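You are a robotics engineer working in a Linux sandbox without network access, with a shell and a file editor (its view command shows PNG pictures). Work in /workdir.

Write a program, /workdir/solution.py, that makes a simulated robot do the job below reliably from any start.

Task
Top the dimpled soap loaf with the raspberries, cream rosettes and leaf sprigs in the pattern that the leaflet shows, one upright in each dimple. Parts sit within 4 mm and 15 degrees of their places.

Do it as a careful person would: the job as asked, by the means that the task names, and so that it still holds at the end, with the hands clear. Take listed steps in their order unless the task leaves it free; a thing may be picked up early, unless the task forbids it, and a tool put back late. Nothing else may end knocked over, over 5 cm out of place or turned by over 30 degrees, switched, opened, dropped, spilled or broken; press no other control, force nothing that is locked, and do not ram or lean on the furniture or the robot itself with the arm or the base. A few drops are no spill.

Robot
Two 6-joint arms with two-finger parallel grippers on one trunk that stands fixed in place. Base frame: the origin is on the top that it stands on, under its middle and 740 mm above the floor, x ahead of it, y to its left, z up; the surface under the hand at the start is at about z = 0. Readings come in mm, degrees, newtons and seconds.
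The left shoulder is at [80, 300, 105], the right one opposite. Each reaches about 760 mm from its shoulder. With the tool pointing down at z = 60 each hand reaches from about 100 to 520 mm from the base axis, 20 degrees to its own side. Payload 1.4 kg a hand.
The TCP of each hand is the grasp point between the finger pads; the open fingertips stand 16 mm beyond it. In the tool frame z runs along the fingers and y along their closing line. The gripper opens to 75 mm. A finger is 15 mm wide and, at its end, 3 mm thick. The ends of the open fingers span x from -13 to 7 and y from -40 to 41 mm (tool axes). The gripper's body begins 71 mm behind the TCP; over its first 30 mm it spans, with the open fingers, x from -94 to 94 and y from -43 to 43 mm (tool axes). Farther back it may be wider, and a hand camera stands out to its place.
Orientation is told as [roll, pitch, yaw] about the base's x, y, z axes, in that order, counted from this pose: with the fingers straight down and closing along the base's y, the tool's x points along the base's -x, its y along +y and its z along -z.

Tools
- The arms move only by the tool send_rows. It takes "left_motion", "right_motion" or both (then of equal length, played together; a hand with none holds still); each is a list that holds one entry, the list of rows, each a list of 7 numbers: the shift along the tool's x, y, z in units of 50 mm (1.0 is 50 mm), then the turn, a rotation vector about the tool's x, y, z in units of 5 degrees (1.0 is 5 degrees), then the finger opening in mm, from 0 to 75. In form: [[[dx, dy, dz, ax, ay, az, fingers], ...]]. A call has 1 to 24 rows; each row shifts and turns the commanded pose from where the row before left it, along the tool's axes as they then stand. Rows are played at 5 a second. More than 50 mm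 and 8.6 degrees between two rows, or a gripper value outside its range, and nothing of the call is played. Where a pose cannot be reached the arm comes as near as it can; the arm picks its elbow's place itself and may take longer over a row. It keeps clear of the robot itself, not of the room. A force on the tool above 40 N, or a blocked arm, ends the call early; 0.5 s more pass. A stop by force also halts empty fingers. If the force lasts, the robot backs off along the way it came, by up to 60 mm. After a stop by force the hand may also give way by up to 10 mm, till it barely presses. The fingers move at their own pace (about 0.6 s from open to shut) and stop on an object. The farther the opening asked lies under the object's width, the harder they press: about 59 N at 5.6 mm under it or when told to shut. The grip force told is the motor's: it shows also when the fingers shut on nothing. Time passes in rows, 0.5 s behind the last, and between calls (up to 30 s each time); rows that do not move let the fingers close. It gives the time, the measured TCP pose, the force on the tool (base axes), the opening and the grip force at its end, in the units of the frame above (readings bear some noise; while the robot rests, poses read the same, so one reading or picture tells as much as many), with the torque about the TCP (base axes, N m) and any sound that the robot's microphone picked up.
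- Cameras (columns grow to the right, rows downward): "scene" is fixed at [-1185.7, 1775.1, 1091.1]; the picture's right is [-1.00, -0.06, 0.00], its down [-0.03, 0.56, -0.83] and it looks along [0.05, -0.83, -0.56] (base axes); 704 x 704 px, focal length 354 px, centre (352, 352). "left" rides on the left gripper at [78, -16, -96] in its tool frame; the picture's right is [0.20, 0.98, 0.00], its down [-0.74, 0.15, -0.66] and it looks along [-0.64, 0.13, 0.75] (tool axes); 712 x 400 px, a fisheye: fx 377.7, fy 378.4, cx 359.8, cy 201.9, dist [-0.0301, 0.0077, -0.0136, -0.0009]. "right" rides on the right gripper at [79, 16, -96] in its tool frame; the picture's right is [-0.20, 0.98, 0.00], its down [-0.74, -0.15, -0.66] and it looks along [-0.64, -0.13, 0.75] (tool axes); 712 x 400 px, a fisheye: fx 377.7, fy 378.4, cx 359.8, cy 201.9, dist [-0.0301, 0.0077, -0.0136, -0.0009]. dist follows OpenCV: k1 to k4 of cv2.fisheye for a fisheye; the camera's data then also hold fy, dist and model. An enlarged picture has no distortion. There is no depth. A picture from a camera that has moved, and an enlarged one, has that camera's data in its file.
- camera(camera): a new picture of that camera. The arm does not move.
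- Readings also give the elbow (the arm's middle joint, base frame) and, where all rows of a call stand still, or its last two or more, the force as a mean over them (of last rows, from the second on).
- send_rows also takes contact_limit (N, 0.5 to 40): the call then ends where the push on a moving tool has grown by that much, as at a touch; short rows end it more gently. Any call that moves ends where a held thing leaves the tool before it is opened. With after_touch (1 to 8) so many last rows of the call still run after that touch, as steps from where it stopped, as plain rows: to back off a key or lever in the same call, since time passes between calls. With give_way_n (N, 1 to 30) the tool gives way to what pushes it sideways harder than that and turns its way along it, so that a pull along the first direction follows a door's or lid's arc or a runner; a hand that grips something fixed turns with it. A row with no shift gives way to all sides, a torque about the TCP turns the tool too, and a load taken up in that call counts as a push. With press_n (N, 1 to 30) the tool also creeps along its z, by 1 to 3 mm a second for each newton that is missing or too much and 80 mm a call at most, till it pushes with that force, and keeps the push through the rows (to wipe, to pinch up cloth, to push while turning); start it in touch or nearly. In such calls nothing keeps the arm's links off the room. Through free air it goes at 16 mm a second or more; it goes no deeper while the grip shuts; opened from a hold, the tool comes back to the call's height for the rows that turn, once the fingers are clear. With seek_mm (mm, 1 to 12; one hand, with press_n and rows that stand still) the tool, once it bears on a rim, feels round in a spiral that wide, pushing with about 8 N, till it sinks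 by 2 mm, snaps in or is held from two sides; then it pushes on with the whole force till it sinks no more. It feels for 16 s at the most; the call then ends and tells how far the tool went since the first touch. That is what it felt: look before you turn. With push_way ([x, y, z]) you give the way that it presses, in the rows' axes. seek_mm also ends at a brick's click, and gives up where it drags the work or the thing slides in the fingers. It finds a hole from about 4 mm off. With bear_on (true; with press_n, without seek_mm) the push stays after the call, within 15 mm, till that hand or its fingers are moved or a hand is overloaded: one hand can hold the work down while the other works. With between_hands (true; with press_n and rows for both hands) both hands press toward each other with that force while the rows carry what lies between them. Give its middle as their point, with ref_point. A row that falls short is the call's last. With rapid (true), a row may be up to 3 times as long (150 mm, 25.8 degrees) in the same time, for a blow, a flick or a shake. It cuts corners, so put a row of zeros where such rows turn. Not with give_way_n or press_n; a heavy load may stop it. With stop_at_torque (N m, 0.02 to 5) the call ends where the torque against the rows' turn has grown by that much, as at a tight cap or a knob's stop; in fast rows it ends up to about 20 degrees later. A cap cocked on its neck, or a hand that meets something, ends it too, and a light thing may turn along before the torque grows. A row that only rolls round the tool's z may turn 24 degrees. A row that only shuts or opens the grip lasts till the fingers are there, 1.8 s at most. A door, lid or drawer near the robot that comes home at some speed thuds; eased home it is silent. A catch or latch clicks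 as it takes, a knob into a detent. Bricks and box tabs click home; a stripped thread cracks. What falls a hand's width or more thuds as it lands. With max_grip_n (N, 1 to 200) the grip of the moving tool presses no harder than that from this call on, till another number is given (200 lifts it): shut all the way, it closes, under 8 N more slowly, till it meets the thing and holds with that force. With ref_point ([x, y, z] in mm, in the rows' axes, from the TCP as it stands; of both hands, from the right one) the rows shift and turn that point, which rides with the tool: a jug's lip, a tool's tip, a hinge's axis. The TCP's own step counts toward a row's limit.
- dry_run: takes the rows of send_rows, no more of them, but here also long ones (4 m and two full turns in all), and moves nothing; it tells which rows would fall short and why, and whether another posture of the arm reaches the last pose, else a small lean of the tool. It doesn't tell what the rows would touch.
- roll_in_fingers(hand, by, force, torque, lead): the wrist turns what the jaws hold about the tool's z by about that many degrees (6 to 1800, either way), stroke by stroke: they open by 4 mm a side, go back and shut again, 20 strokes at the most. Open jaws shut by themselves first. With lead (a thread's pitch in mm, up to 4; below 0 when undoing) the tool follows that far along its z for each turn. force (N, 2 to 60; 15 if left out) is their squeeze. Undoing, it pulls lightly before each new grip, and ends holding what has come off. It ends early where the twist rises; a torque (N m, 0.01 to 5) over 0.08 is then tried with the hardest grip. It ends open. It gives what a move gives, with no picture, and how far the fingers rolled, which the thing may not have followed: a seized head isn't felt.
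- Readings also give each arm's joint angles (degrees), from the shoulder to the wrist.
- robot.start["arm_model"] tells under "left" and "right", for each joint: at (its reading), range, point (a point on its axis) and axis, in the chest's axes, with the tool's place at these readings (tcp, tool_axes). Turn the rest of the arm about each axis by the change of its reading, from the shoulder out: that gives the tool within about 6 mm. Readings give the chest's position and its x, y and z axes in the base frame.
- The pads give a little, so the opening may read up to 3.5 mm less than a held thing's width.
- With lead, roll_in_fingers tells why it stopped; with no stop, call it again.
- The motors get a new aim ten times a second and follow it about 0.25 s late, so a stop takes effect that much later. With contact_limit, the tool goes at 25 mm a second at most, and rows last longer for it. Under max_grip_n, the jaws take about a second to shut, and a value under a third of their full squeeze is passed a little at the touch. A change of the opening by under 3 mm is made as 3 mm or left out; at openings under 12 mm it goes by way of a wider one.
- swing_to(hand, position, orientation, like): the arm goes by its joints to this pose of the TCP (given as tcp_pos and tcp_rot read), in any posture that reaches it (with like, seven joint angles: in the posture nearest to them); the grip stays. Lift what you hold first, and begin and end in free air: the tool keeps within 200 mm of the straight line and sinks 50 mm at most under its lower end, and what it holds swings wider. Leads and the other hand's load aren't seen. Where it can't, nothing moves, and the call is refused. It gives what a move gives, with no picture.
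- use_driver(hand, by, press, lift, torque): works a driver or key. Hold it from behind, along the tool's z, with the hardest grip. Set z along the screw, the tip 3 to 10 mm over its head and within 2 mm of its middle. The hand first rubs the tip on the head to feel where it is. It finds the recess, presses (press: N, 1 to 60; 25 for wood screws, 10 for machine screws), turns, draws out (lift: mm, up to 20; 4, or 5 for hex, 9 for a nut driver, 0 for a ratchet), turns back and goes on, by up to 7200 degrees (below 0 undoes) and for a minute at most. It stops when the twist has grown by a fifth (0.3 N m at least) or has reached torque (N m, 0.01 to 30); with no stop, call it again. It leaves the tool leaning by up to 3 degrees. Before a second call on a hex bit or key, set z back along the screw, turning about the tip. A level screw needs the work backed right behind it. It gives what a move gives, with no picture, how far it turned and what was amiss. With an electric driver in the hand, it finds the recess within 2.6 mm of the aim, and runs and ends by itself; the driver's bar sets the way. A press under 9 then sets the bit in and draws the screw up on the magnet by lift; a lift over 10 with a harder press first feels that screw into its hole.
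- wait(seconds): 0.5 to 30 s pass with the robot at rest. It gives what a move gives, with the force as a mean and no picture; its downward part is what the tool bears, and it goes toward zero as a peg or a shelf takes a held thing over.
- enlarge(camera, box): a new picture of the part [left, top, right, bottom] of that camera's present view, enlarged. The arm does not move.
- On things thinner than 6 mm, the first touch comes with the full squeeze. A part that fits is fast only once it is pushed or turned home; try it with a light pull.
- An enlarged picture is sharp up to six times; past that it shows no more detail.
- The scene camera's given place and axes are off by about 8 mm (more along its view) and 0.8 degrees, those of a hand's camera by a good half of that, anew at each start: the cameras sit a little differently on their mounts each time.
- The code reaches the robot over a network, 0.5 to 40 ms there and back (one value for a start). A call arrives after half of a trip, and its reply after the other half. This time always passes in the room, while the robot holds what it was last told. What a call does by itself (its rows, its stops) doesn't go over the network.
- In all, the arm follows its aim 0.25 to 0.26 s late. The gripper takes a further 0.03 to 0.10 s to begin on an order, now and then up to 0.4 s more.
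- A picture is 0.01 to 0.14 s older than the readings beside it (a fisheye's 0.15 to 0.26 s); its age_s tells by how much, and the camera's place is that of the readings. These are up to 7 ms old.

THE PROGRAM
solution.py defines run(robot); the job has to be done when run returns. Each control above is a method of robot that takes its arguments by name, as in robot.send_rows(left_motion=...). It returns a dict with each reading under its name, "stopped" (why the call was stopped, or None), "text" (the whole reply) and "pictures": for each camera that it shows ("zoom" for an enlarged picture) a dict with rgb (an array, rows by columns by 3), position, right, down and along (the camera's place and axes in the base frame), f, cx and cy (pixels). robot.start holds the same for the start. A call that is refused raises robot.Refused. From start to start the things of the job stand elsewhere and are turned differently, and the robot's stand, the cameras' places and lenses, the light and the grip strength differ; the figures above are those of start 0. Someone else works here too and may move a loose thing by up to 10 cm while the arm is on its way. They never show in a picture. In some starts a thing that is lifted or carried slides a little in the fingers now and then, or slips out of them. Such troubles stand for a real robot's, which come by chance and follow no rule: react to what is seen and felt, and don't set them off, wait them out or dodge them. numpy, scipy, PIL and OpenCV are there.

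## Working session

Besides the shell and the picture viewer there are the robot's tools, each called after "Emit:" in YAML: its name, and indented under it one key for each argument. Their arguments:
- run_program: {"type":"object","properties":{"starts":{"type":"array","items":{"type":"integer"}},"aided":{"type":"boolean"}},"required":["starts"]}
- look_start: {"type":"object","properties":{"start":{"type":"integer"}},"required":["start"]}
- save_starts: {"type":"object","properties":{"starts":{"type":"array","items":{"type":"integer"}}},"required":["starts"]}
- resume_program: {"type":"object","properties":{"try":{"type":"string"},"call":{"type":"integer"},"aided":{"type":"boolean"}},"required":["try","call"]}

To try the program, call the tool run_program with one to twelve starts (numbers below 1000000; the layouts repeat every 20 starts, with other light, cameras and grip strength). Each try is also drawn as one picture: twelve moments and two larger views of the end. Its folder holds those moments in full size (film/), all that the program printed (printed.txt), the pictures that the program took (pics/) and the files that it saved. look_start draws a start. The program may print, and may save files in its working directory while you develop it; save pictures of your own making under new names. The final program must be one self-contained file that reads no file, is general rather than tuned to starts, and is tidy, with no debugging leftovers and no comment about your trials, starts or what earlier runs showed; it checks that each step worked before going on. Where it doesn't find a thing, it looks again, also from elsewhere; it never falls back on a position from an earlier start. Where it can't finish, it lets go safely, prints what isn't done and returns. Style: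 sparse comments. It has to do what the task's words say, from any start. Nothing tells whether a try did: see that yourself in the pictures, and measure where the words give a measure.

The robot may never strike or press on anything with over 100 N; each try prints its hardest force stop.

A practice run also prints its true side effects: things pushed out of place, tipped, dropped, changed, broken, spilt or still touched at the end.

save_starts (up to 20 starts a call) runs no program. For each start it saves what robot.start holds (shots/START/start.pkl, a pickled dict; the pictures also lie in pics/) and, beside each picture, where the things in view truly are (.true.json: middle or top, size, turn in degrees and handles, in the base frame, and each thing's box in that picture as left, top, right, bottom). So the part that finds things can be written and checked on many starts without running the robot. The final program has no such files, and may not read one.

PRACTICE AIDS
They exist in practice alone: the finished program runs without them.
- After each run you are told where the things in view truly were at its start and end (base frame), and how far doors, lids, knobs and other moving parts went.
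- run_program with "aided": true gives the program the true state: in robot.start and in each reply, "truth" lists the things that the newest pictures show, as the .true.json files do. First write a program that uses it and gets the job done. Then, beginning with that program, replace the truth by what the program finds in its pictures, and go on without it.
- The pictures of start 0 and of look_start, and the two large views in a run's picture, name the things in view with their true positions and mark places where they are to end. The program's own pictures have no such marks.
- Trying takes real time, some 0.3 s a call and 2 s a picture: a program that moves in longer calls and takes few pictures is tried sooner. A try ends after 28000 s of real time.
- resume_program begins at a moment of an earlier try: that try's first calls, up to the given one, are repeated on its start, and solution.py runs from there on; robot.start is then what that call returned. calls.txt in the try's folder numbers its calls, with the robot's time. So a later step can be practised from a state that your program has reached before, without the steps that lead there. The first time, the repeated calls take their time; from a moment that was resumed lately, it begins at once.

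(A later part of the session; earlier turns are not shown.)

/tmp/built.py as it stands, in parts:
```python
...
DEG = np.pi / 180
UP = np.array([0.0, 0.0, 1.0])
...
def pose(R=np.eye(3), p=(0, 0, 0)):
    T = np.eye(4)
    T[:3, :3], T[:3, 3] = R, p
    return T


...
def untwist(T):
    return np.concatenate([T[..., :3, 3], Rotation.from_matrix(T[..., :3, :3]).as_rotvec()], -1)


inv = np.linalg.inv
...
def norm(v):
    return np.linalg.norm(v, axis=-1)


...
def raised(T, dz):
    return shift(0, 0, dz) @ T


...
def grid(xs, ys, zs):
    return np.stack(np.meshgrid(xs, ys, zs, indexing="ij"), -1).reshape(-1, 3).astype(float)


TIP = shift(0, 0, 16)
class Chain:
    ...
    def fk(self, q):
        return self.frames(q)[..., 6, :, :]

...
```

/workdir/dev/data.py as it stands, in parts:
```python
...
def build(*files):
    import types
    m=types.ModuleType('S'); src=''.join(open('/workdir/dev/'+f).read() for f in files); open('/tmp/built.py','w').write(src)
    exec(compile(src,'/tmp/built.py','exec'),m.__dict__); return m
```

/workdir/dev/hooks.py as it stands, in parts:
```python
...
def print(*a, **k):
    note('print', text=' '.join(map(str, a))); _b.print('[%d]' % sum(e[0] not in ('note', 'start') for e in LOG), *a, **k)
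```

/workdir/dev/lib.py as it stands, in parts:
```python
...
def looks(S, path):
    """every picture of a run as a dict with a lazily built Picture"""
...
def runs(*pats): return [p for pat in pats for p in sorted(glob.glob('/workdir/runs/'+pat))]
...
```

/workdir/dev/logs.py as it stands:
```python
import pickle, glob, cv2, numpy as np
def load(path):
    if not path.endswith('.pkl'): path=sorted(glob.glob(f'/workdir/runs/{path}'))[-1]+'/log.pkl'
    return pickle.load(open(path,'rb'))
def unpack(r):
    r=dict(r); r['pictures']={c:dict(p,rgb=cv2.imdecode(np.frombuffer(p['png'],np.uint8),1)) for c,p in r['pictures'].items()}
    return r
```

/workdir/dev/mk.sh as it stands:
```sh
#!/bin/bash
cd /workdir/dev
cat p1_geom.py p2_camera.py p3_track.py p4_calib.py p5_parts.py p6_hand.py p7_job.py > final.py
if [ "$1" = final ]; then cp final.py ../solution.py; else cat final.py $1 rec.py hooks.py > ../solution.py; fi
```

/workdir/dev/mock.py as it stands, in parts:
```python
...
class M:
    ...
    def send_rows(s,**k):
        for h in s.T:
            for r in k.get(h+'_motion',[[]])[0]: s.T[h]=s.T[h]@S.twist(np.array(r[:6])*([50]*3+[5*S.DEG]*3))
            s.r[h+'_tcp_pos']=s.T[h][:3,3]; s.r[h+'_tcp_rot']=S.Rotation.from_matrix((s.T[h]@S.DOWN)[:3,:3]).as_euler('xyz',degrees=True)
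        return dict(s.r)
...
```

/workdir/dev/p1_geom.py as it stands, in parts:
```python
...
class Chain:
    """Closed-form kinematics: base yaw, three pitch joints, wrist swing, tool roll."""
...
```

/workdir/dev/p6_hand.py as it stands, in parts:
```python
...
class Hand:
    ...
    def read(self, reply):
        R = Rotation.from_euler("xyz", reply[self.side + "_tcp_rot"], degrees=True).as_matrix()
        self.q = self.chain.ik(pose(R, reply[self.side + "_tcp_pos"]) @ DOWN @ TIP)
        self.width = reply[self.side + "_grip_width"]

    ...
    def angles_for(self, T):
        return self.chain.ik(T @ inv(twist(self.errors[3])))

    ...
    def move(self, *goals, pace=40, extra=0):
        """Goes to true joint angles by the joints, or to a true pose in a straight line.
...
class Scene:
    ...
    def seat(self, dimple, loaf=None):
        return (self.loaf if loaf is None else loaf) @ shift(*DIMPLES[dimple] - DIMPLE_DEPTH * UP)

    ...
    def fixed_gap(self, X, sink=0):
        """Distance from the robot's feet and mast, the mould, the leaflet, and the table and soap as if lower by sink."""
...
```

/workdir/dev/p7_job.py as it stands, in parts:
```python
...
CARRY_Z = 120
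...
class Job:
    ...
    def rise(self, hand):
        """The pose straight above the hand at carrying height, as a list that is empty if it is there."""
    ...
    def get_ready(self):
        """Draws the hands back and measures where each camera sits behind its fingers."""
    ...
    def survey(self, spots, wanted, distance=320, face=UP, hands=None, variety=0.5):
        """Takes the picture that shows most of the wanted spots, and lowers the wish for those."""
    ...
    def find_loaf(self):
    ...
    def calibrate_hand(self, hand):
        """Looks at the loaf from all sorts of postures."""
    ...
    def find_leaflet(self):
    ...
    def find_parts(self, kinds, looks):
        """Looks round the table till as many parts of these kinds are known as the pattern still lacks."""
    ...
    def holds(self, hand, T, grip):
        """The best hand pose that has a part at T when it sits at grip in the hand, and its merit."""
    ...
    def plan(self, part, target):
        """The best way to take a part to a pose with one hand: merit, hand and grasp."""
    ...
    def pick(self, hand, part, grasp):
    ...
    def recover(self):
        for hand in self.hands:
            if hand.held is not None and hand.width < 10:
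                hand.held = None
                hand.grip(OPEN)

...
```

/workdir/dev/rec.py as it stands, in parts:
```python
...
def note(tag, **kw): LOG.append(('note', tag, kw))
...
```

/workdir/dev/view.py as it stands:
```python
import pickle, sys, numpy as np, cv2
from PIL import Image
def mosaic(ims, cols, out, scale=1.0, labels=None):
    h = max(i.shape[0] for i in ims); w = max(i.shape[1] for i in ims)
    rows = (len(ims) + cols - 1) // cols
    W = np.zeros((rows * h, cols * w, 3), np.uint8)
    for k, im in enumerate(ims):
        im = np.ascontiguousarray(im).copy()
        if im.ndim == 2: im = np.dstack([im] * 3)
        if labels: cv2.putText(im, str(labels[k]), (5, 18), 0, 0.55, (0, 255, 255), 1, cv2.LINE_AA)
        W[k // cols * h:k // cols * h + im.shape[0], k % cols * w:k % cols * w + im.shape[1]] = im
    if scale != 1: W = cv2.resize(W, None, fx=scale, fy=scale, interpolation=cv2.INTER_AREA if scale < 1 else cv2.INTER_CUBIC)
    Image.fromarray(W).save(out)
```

View /workdir/pics/v.png

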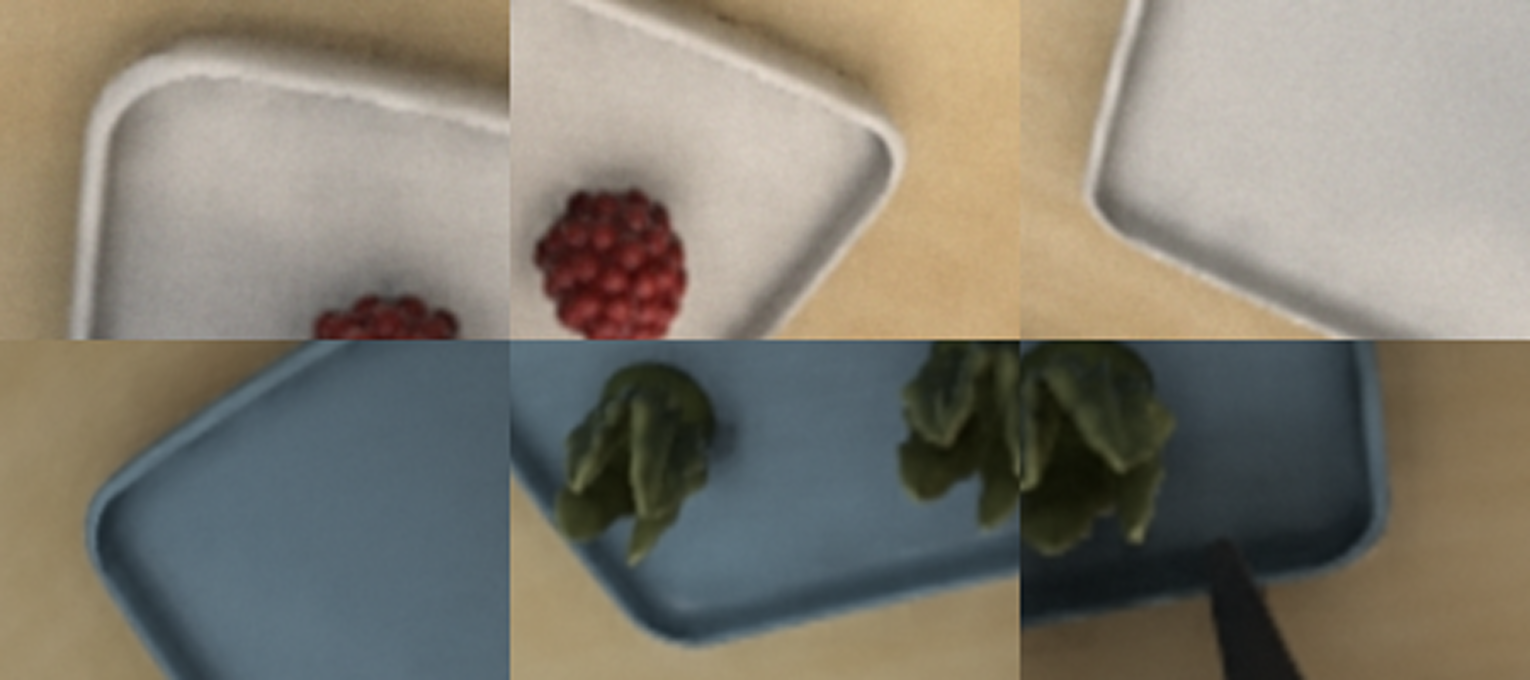

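```bash
cd /workdir/dev && python a1.py 009_start5 60 75 | cut -c1-200; python - <<'EOF'
from lib import *
S=build('p1_geom.py')
L=load('009_start5'); st=L[0][2]
c=S.Chain(st,'left'); print(c.limits/S.DEG, c.shoulder,c.upper,c.fore,c.link,c.tool,c.base)
rs=[(kw,r) for t,kw,r in L if t=='send_rows']
for kw,r in rs[-3:]: print(len(list(kw.values())[0][0]),r['text'][:700])
print([r for t,kw,r in L if kw=='look'][-1]['scene']['card'])
print([x for t,kw,r in L if t=='camera' for x in r['truth'] if 'leaflet' in x['name']][:1])
EOF
python - <<'EOF'
from lib import *
L=load('009_start1'); n=0
for i,(t,kw,r) in enumerate(L):
    if t not in('note','start'): n+=1
    if t=='send_rows' and r['stopped']:
        print(n,r['text'][:900]); print([ (x['name'][:5],x['centre'],x['tilt']) for x in r['truth'] if x['size'][0]<40 and x['centre'][2]<60])
        nx=[e for e in L[i:] if e[0]=='camera'][0]; print([ (x['name'][:5],x['centre'],x['tilt']) for x in nx[2]['truth'] if x['size'][0]<40 and x['centre'][2]<60])
        print([e[2]['T'][:3,3] for e in L[:i] if e[1]=='pick'][-1])
EOF
```

```text
60 loaf [-0.1  1.1 -0.5] 156 1
61    rows 22 F [0.8 0.1 1. ] w 75.0 g 0.1  
61 move right travel<park<employ<survey<find_parts pos [ 224.2 -410.5  145.2]  bias [ 0.3 -0.8 -0.2 -0.   0.4 -0.6]
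62    rows 18 F [0.5 2.  0.2] w 75.0 g 0.0  
62 move left survey<find_parts pos [276.9 259.7 149.6]  bias [ 1.9 -1.6  1.6  0.7  0.2  0.2]
63 loaf [ 1.7  0.5 -0. ] 158 1
64    rows 18 F [-0.8 -0.6 -0.9] w 75.0 g 0.0  
64 move left travel<park<employ<survey<find_parts pos [225.4 409.7 145.6]  bias [ 1.7 -0.4  0.5  1.4  0.2  0.1]
65    rows 17 F [ 0.6 -2.5  1.3] w 75.0 g 0.1  
65 move right survey<find_parts pos [ 278.  -356.4  159.3]  bias [ 0.3  0.1  0.3 -0.   0.1 -0.7]
66 loaf None 158 1
67    rows 17 F [-0.4 -1.2 -1.1] w 75.0 g 0.1  
67 move right travel<park<employ<survey<find_parts pos [ 225.1 -409.1  146.7]  bias [ 0.8 -0.4 -0.4  0.6  0.1 -0.4]
68    rows 20 F [2.7 0.4 2. ] w 75.0 g 0.0  
68 move left survey<find_parts pos [261.8 404.4 184.1]  bias [ 1.6 -0.8  0.2  1.1  0.3 -0.2]
69 loaf None 158 1
70    rows 24 F [-2.9  0.1 -0.5] w 75.0 g 0.1  
71    rows 8 F [-0.4 -0.3 -0.7] w 75.0 g 0.0  
71 move left survey<find_parts pos [354.1  92.  159.1]  bias [ 2.  -1.5  0.7  1.5  0.2  0.3]
72 loaf [ 0.6  2.8 -3.1] 166 1
73    rows 18 F [ 0.  -0.6 -0.3] w 75.0 g 0.0 stopped in row 8 (left hand): the arm was blocked; the commanded pose is now the measured one 
[[-140.0  140.0]
 [ -88.0  118.0]
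 [ -11.8  161.2]
 [ -74.2  101.8]
 [ -88.0   88.0]
 [-118.0  118.0]] [  20.0    0.0  105.1] 263.9890906836871 252.2797058821815 [  0.0   0.0  73.9] [ 43.9  -0.0 182.3] [  60.1  300.0    0.0]
24 time_s: 164.4
left_tcp_pos: [294.9, 147.5, 138.8]
left_tcp_rot: [-9.9, 22.2, 57.8]
left_ft_force: [-2.9, 0.1, -0.5]
left_moment: [0.04, 0.03, -0.04]
left_grip_width: 75.0
left_gripper_force: 0.1
left_joint angles: [10.7, -0.7, 0.0, 109.3, 69.9, 65.8, 70.8]
left_elbow: [75.8, 297.0, 368.9]
right_tcp_pos: [214.5, -403.4, 157.3]
right_tcp_rot: [-1.0, -11.4, -23.6]
right_ft_force: [0.1, -0.3, 0.1]
right_moment: [0.02, 0.0, 0.05]
right_grip_width: 75.0
right_gripper_force: 0.1
right_joint angles: [-32.5, -19.2, 0.0, 112.3, 75.6, 89.3, -8.7]
right_elbow: [3.0, -264.0, 354.0]
left joints allow a turn about the tool's z of: [200.0, -40.0]
chest position: [0.1, -0.0, 105.1]
chest axes: [[1.0, 0.0, 0.
8 time_s: 166.5
left_tcp_pos: [346.8, 107.5, 163.8]
left_tcp_rot: [14.5, 38.6, 104.4]
left_ft_force: [-0.4, -0.3, -0.7]
left_moment: [0.07, -0.02, -0.01]
left_grip_width: 75.0
left_gripper_force: 0.0
left_joint angles: [10.0, 5.6, 0.0, 105.4, 67.4, 49.2, 109.9]
left_elbow: [105.2, 291.9, 368.1]
right_tcp_pos: [214.5, -403.4, 157.4]
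right_tcp_rot: [-1.0, -11.4, -23.6]
right_ft_force: [0.8, -0.6, -0.2]
right_moment: [0.02, 0.0, -0.01]
right_grip_width: 75.0
right_gripper_force: 0.0
right_joint angles: [-32.4, -19.2, 0.0, 112.2, 75.6, 89.3, -8.7]
right_elbow: [3.0, -264.0, 354.0]
left joints allow a turn about the tool's z of: [240.0, 0.0]
chest position: [0.1, -0.0, 105.1]
chest axes: [[1.0, 0.0
18 time_s: 169.1
left_tcp_pos: [330.1, 214.7, 160.6]
left_tcp_rot: [-14.4, 23.3, 70.7]
left_ft_force: [0.0, -0.6, -0.3]
left_moment: [0.03, 0.02, 0.01]
left_grip_width: 75.0
left_gripper_force: 0.0
left_joint angles: [-5.7, -2.3, 0.0, 106.9, 71.3, 63.1, 68.9]
left_elbow: [69.0, 301.0, 368.9]
right_tcp_pos: [214.6, -403.2, 157.3]
right_tcp_rot: [-0.9, -11.4, -23.6]
right_ft_force: [0.2, -0.4, 0.2]
right_moment: [-0.03, -0.01, -0.02]
right_grip_width: 75.0
right_gripper_force: 0.1
right_joint angles: [-32.5, -19.2, 0.0, 112.2, 75.6, 89.2, -8.7]
right_elbow: [3.9, -264.1, 354.1]
left joints allow a turn about the tool's z of: [200.0, -40.0]
the left forearm leant on something, up to 12 N
chest pos
[[  0.7   0.7   0.0 549.0]
 [ -0.7   0.7   0.0 -26.7]
 [  0.0   0.0   1.0   0.0]
 [  0.0   0.0   0.0   1.0]]
[]
154 time_s: 323.2
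left_tcp_pos: [267.9, 240.6, 48.7]
left_tcp_rot: [0.3, -10.5, -18.5]
left_ft_force: [2.5, 0.0, 0.4]
left_moment: [0.09, 0.02, -0.03]
left_grip_width: 0.0
left_gripper_force: 36.7
left_joint angles: [16.3, -10.0, 0.0, 130.4, 49.2, 89.9, -2.2]
left_elbow: [34.9, 307.1, 365.0]
right_tcp_pos: [219.5, -414.1, 159.5]
right_tcp_rot: [-2.1, -13.9, -20.2]
right_ft_force: [0.2, 0.0, 0.0]
right_moment: [0.04, 0.01, 0.02]
right_grip_width: 75.0
right_gripper_force: 0.0
right_joint angles: [-33.6, -19.5, 0.0, 112.0, 73.5, 88.9, -13.0]
right_elbow: [3.0, -262.1, 354.1]
left joints allow a turn about the tool's z of: [120.0, -130.0]
chest position: [0.1, -0.0, 105.1]
chest axes: [[1.0, 0.0, 0.0], [0.0, 1.0, 0.0], [0.0, 0.0, 1.0]]
stopped in row 4 (left hand): the held thing left the tool; the commanded pose is now the measured one
[('raspb', [226.0, 331.0, 14.0], 0), ('raspb', [226.0, 285.0, 14.0], 0), ('raspb', [272.0, 239.0, 14.0], 0), ('raspb', [318.0, 331.0, 14.0], 0), ('raspb', [318.0, 285.0, 14.0], 0), ('cream', [223.0, -249.0, 15.0], 0), ('cream', [363.0, -356.0, 15.0], 0), ('leaf ', [315.0, -295.0, 17.0], 0), ('leaf ', [288.0, -339.0, 17.0], 0), ('leaf ', [361.0, -295.0, 17.0], 0)]
[('raspb', [226.0, 331.0, 14.0], 0), ('raspb', [226.0, 285.0, 14.0], 0), ('raspb', [272.0, 239.0, 14.0], 0), ('raspb', [318.0, 331.0, 14.0], 0), ('raspb', [318.0, 285.0, 14.0], 0), ('cream', [223.0, -249.0, 15.0], 0), ('cream', [363.0, -356.0, 15.0], 0), ('leaf ', [315.0, -295.0, 17.0], 0), ('leaf ', [288.0, -339.0, 17.0], 0), ('leaf ', [361.0, -295.0, 17.0], 0)]
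[ 265.1  239.1    4.0]
218 time_s: 420.8
left_tcp_pos: [223.2, 329.0, 44.9]
left_tcp_rot: [0.0, -10.6, 38.4]
left_ft_force: [-2.0, -1.1, -1.2]
left_moment: [0.03, -0.03, 0.05]
left_grip_width: 0.0
left_gripper_force: 0.1
left_joint angles: [-12.1, -22.2, 0.0, 139.8, 53.0, 94.7, 25.9]
left_elbow: [-17.9, 283.0, 349.1]
right_tcp_pos: [219.5, -414.2, 159.6]
right_tcp_rot: [-2.1, -13.9, -20.2]
right_ft_force: [0.2, 0.4, 0.3]
right_moment: [0.0, -0.01, 0.0]
right_grip_width: 75.0
right_gripper_force: 0.0
right_joint angles: [-33.6, -19.5, 0.0, 112.0, 73.5, 88.9, -13.0]
right_elbow: [3.0, -262.1, 354.1]
left joints allow a turn about the tool's z of: [20.0, -100.0]
chest position: [0.1, -0.0, 105.1]
chest axes: [[1.0, 0.0, 0.0], [0.0, 1.0, 0.0], [0.0, 0.0, 1.0]]
stopped in row 3 (left hand): the held thing left the tool; the commanded pose is now the measured one
[('raspb', [228.0, 332.0, 14.0], 0), ('raspb', [226.0, 285.0, 14.0], 0), ('cream', [223.0, -249.0, 15.0], 0), ('cream', [363.0, -356.0, 15.0], 0), ('leaf ', [315.0, -295.0, 17.0], 0), ('leaf ', [288.0, -339.0, 17.0], 0), ('leaf ', [361.0, -295.0, 17.0], 0)]
[('raspb', [228.0, 332.0, 14.0], 0), ('raspb', [226.0, 285.0, 14.0], 0), ('cream', [223.0, -249.0, 15.0], 0), ('cream', [363.0, -356.0, 15.0], 0), ('leaf ', [315.0, -295.0, 17.0], 0), ('leaf ', [288.0, -339.0, 17.0], 0), ('leaf ', [361.0, -295.0, 17.0], 0)]
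[ 224.0  331.1    4.0]
319 time_s: 579.5
left_tcp_pos: [219.7, 411.8, 158.8]
left_tcp_rot: [1.0, -13.7, 22.7]
left_ft_force: [0.0, 0.1, 0.2]
left_moment: [0.05, -0.01, 0.02]
left_grip_width: 25.8
left_gripper_force: 0.1
left_joint angles: [-34.0, -19.3, 0.0, 112.0, 73.7, 88.3, -11.0]
left_elbow: [4.1, 262.1, 354.1]
right_tcp_pos: [362.8, -353.9, 53.2]
right_tcp_rot: [-1.5, -10.3, -5.0]
right_ft_force: [1.4, 0.4, 0.7]
right_moment: [0.0, 0.05, -0.06]
right_grip_width: 0.0
right_gripper_force: 44.0
right_joint angles: [-9.0, 9.7, 0.0, 109.7, 50.2, 90.8, -4.0]
right_elbow: [124.0, -309.8, 365.1]
right joints allow a turn about the tool's z of: [130.0, -120.0]
chest position: [0.1, -0.0, 105.1]
chest axes: [[1.0, 0.0, 0.0], [0.0, 1.0, 0.0], [0.0, 0.0, 1.0]]
stopped in row 5 (right hand): the held thing left the tool; the commanded pose is now the measured one
[('cream', [223.0, -295.0, 15.0], 0), ('cream', [223.0, -341.0, 15.0], 0), ('cream', [364.0, -352.0, 15.0], 0), ('leaf ', [315.0, -249.0, 17.0], 0), ('leaf ', [315.0, -295.0, 17.0], 0)]
[('cream', [223.0, -295.0, 15.0], 0), ('cream', [223.0, -341.0, 15.0], 0), ('cream', [364.0, -352.0, 15.0], 0), ('leaf ', [315.0, -249.0, 17.0], 0), ('leaf ', [315.0, -295.0, 17.0], 0)]
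[ 367.6 -351.8    4.0]
```

View /workdir/runs/009_start5/film.png

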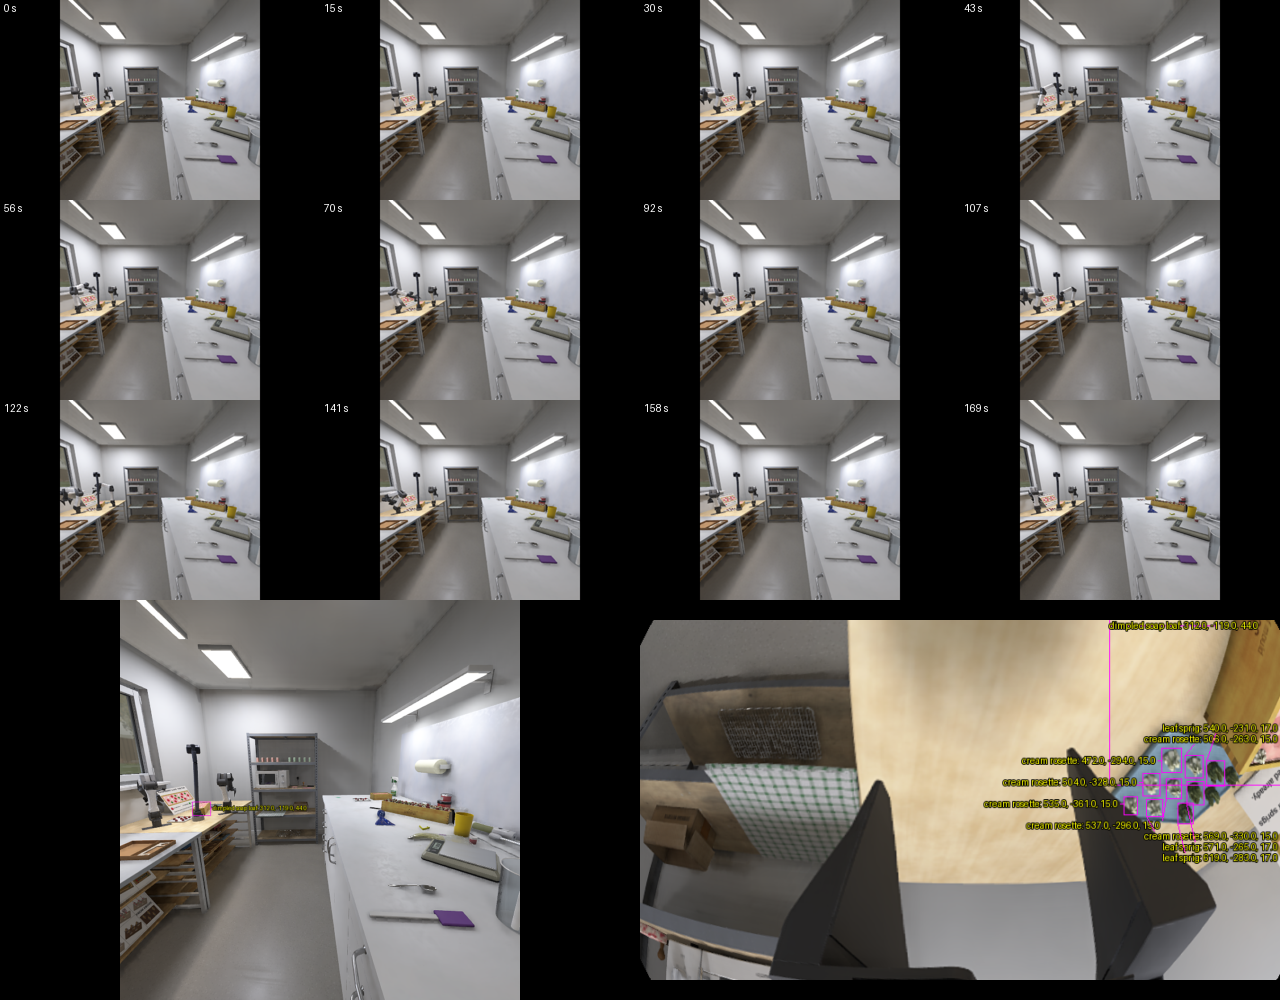

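```bash
cd /workdir/dev && ls ../runs/009_start5/film ../runs/009_start5/pics | head -60 | tr '\n' ' '; python - <<'EOF'
from lib import *; from view import mosaic
S=build('p1_geom.py','p2_camera.py','p3_track.py')
D=looks(S,runs('009_start5')[0])
ims=[];lab=[]
for d in D:
    e=(d['pose']@d['mount'])
    print(d['n'],d['side'],e[:3,3],e[:3,2]*10)
    if e[2,2]>-0.72 and e[0,2]+e[1,2]>0.1:
        d['pic'](); ims.append(d['rgb']); lab.append(d['n'])
mosaic(ims[:8],2,'../pics/v.png',1,lab)
EOF
```

```text
../runs/009_start5/film: 00_0s.png 01_15s.png 02_30s.png 03_43s.png 04_56s.png 05_70s.png 06_92s.png 07_107s.png 08_122s.png 09_141s.png 10_158s.png 11_169s.png  ../runs/009_start5/pics: 000_left.json 000_left.png 000_right.json 000_right.png 000_scene.json 000_scene.png 007_left.json 007_left.png 009_left.json 009_left.png 011_left.json 011_left.png 017_right.json 017_right.png 019_right.json 019_right.png 021_right.json 021_right.png 025_left.json 025_left.png 028_left.json 028_left.png 032_left.json 032_left.png 036_left.json 036_left.png 040_left.json 040_left.png 044_left.json 044_left.png 047_left.json 047_left.png 049_left.json 049_left.png 055_right.json 055_right.png 057_right.json 057_right.png 061_right.json 061_right.png 064_right.json 064_right.png 068_right.json 068_right.png 070_right.json 5 left [ 156.7  334.9  238.4] [ 7.5 -2.8 -6.0]
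7 left [ 156.7  334.9  238.4] [ 7.5 -2.8 -6.0]
9 left [ 156.8  334.9  238.5] [ 7.5 -2.8 -6.0]
13 right [ 155.5 -335.2  238.6] [ 7.4  2.9 -6.0]
15 right [ 155.5 -335.2  238.6] [ 7.4  2.8 -6.0]
17 right [ 155.5 -335.1  238.6] [ 7.4  2.8 -6.0]
20 left [ 245.4    6.6  483.8] [ 5.9  1.0 -8.0]
22 left [  99.9 -162.2  384.8] [ 7.6  1.8 -6.3]
25 left [278.9 -57.0 261.7] [-0.0 -7.8 -6.3]
28 left [ 149.7   86.9  401.4] [ 5.9 -7.5 -3.0]
31 left [ 263.3   20.7  282.9] [-4.9 -7.0 -5.1]
34 left [148.5 -29.6 280.0] [ 7.0 -4.1 -5.9]
36 left [134.8 -22.5 226.0] [-0.4 -8.4 -5.4]
38 left [ 278.2   57.4  309.9] [-4.7 -4.4 -7.7]
42 right [ 238.5 -192.4  316.9] [ 1.1 -0.8 -9.9]
44 right [161.7 -30.0 252.9] [ 5.7 -1.6 -8.0]
47 right [ 246.9 -304.6  353.2] [ 4.8  8.0 -3.5]
49 right [ 219.3 -141.4  294.6] [ 1.9  2.6 -9.5]
52 right [  96.9 -177.5  422.1] [ 8.1  4.9 -3.2]
54 right [ 165.1 -228.9  244.5] [ 3.1  8.6 -4.0]
56 right [ 219.6    7.6  397.7] [ 4.8 -2.0 -8.6]
58 right [ 162.9 -174.8  283.0] [ 7.0  6.2 -3.6]
60 right [ 361.5 -293.5  462.6] [ 4.9  6.2 -6.1]
63 left [ 243.6  272.2  293.9] [ 1.8 -0.5 -9.8]
66 right [ 264.3 -330.6  291.5] [ 0.3 -2.3 -9.7]
69 left [ 207.1  411.0  322.2] [ 3.8 -1.0 -9.2]
72 left [ 386.8  106.1  303.4] [-2.4 -0.4 -9.7]
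```

View /workdir/pics/v.png

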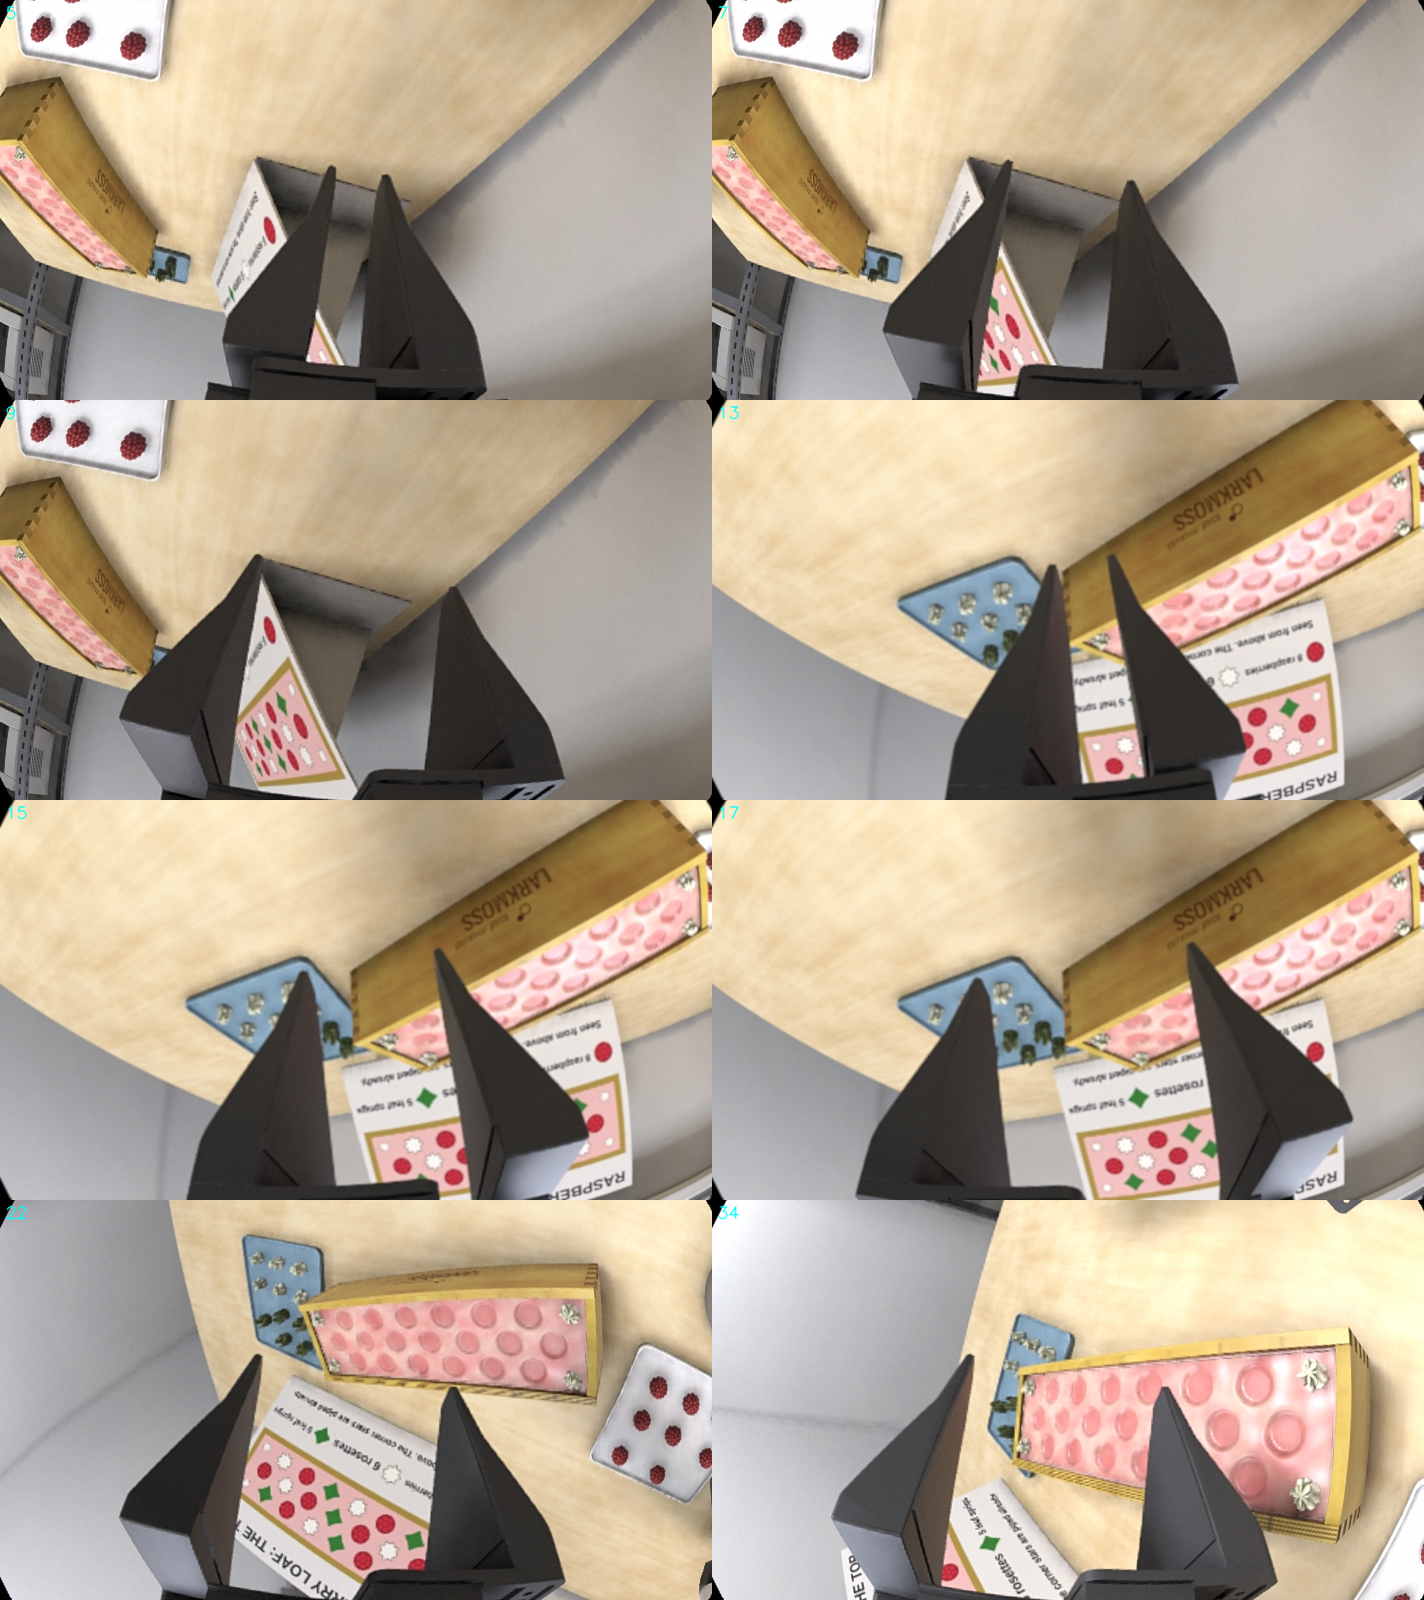

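```bash
cd /workdir/dev && python - <<'EOF'
import pickle, numpy as np, cv2
from view import mosaic
ims=[];lab=[]
for k in range(20):
    s=pickle.load(open(f'../shots/{k}/start.pkl','rb')); p=s['pictures']['scene']
    R=np.array([p['right'],p['down'],p['along']]); X=R@(np.array([350,0,200])-p['position'])
    u,v=p['cx']+p['f']*X[0]/X[2],p['cy']+p['f']*X[1]/X[2]; h=p['f']*750/X[2]
    M=np.array([[160/h,0,160-u*160/h],[0,160/h,130-v*160/h]])
    ims.append(cv2.warpAffine(p['rgb'],M,(320,260),flags=cv2.INTER_CUBIC)); lab.append(k)
mosaic(ims,5,'../pics/v.png',1,lab)
EOF
```

```text
(no output)
```

View /workdir/pics/v.png

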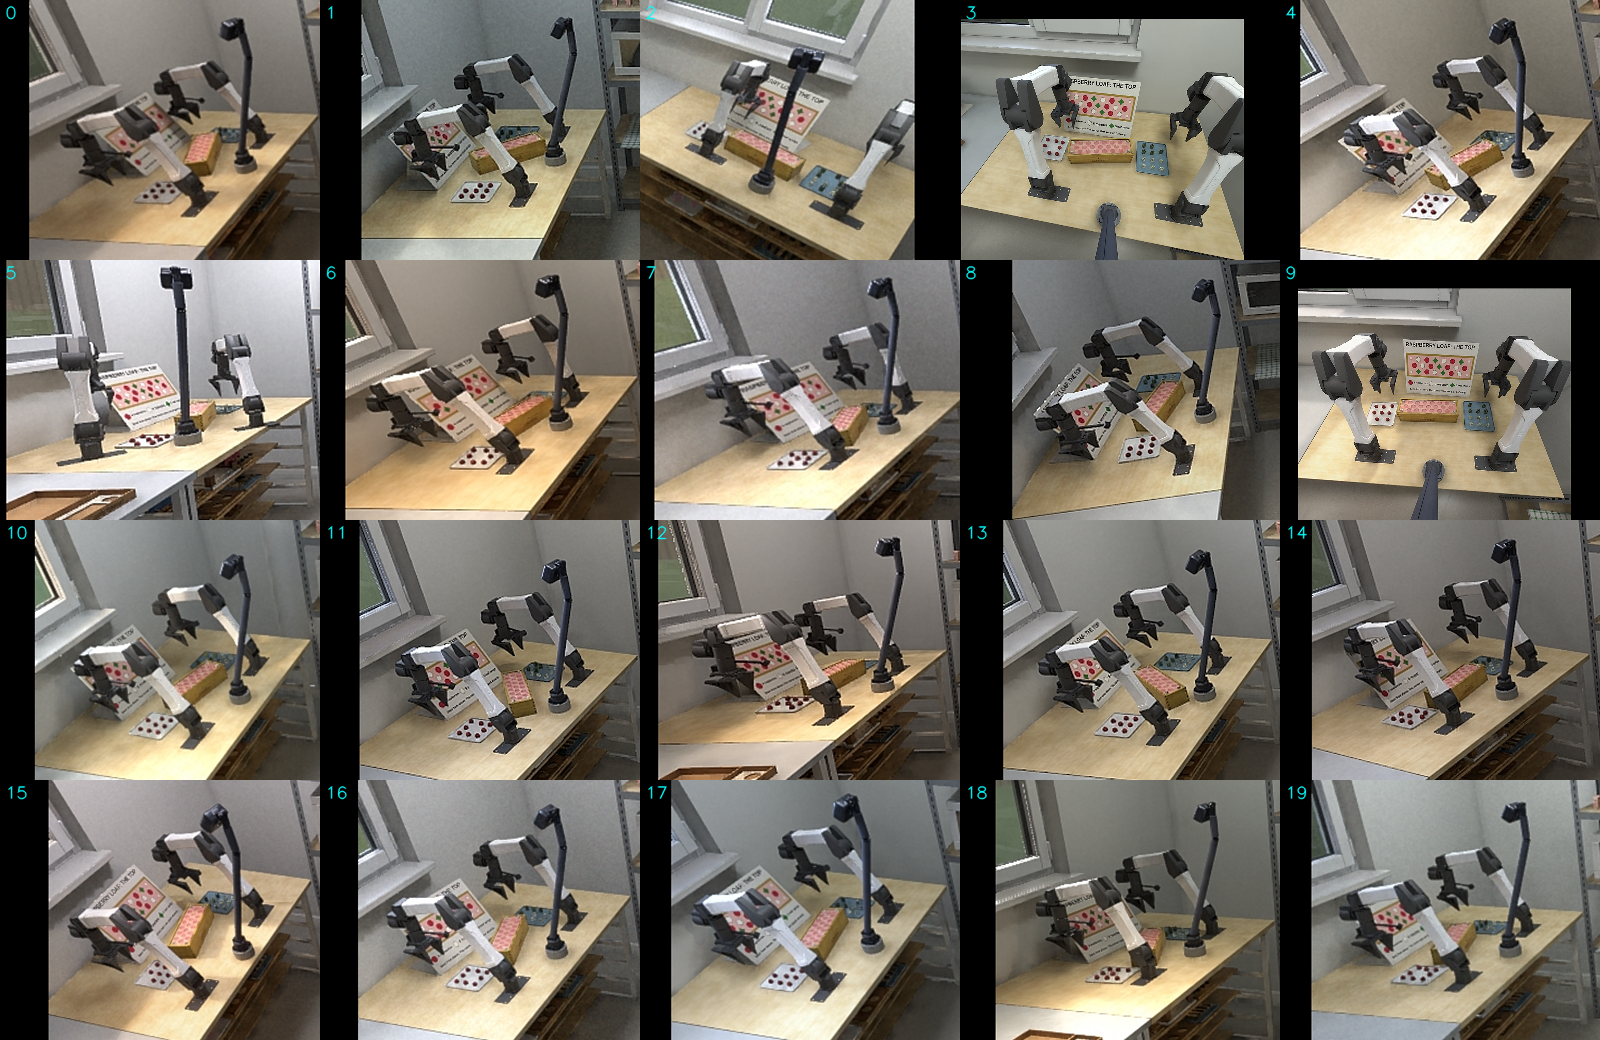

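```bash
cd /workdir/dev && cat > ex6.py <<'EOF'


def run(robot):
    job = Job(robot); scene = job.scene
    job.get_ready(); job.find_loaf()
    for hand in job.hands: job.calibrate_hand(hand)
    job.find_leaflet(); job.find_parts(range(3), 10)
    rng = np.random.default_rng(1)
    parts = sorted(scene.loose, key=lambda p: (p.kind == 0, rng.random()))
    for k, part in enumerate(parts):
        try:
            goal = int(rng.integers(19))
            ways = [job.plan(part, scene.seat(g)) + (g,) for g in rng.permutation(19)[:5]]
            _, hand, grasp, goal = max(ways, key=lambda w: w[0])
            if hand is None: continue
            job.pick(hand, part, grasp)
            merit, G = job.holds(hand, scene.seat(goal), hand.held.T)
            hand.move(*job.rise(hand))
            a, b = hand.command, hand.command + hand.angles_for(raised(G, CARRY_Z - G[2, 3])) - hand.angles
            n = max(4, int(norm(G[:2, 3] - hand.pose[:2, 3]) / 35), int(np.abs(b - a).max() / DEG / 6))
            path = np.linspace(a, b, n + 1)[1:]; at = int(n * rng.uniform(0.05, 0.95))
            path = path[:at + 2]
            poses = hand.chain.fk(np.r_[[hand.command], path]) @ inv(TIP)
            rows = np.c_[untwist(inv(poses[:-1]) @ poses[1:]) / np.repeat([50, 5 * DEG], 3), [0 if i < at else 30 for i in range(len(path))]]
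            r = robot.send_rows(**{hand.side + '_motion': [rows.tolist()]}); hand.read(r); hand.command = path[-1]; hand.opening = 30
            kind = hand.held.kind; hand.held = None
            here = hand.chain.fk(path[at])[:3, 3]
            note('drop', kind=kind, at=here, text=r['text'])
            spots = here * (1, 1, 0) + grid((-40, 0, 40), (-40, 0, 40), [40 if scene.fixed_gap(here - 40 * UP) < 5 else 10])
            for j in range(2):
                h, picture = job.survey(spots, np.ones(9), 190, hands=[hand], variety=0.3)
        except Mishap as m:
            print(m); job.recover()
EOF
./mk.sh ex6.py
```

```text
(no output)
```

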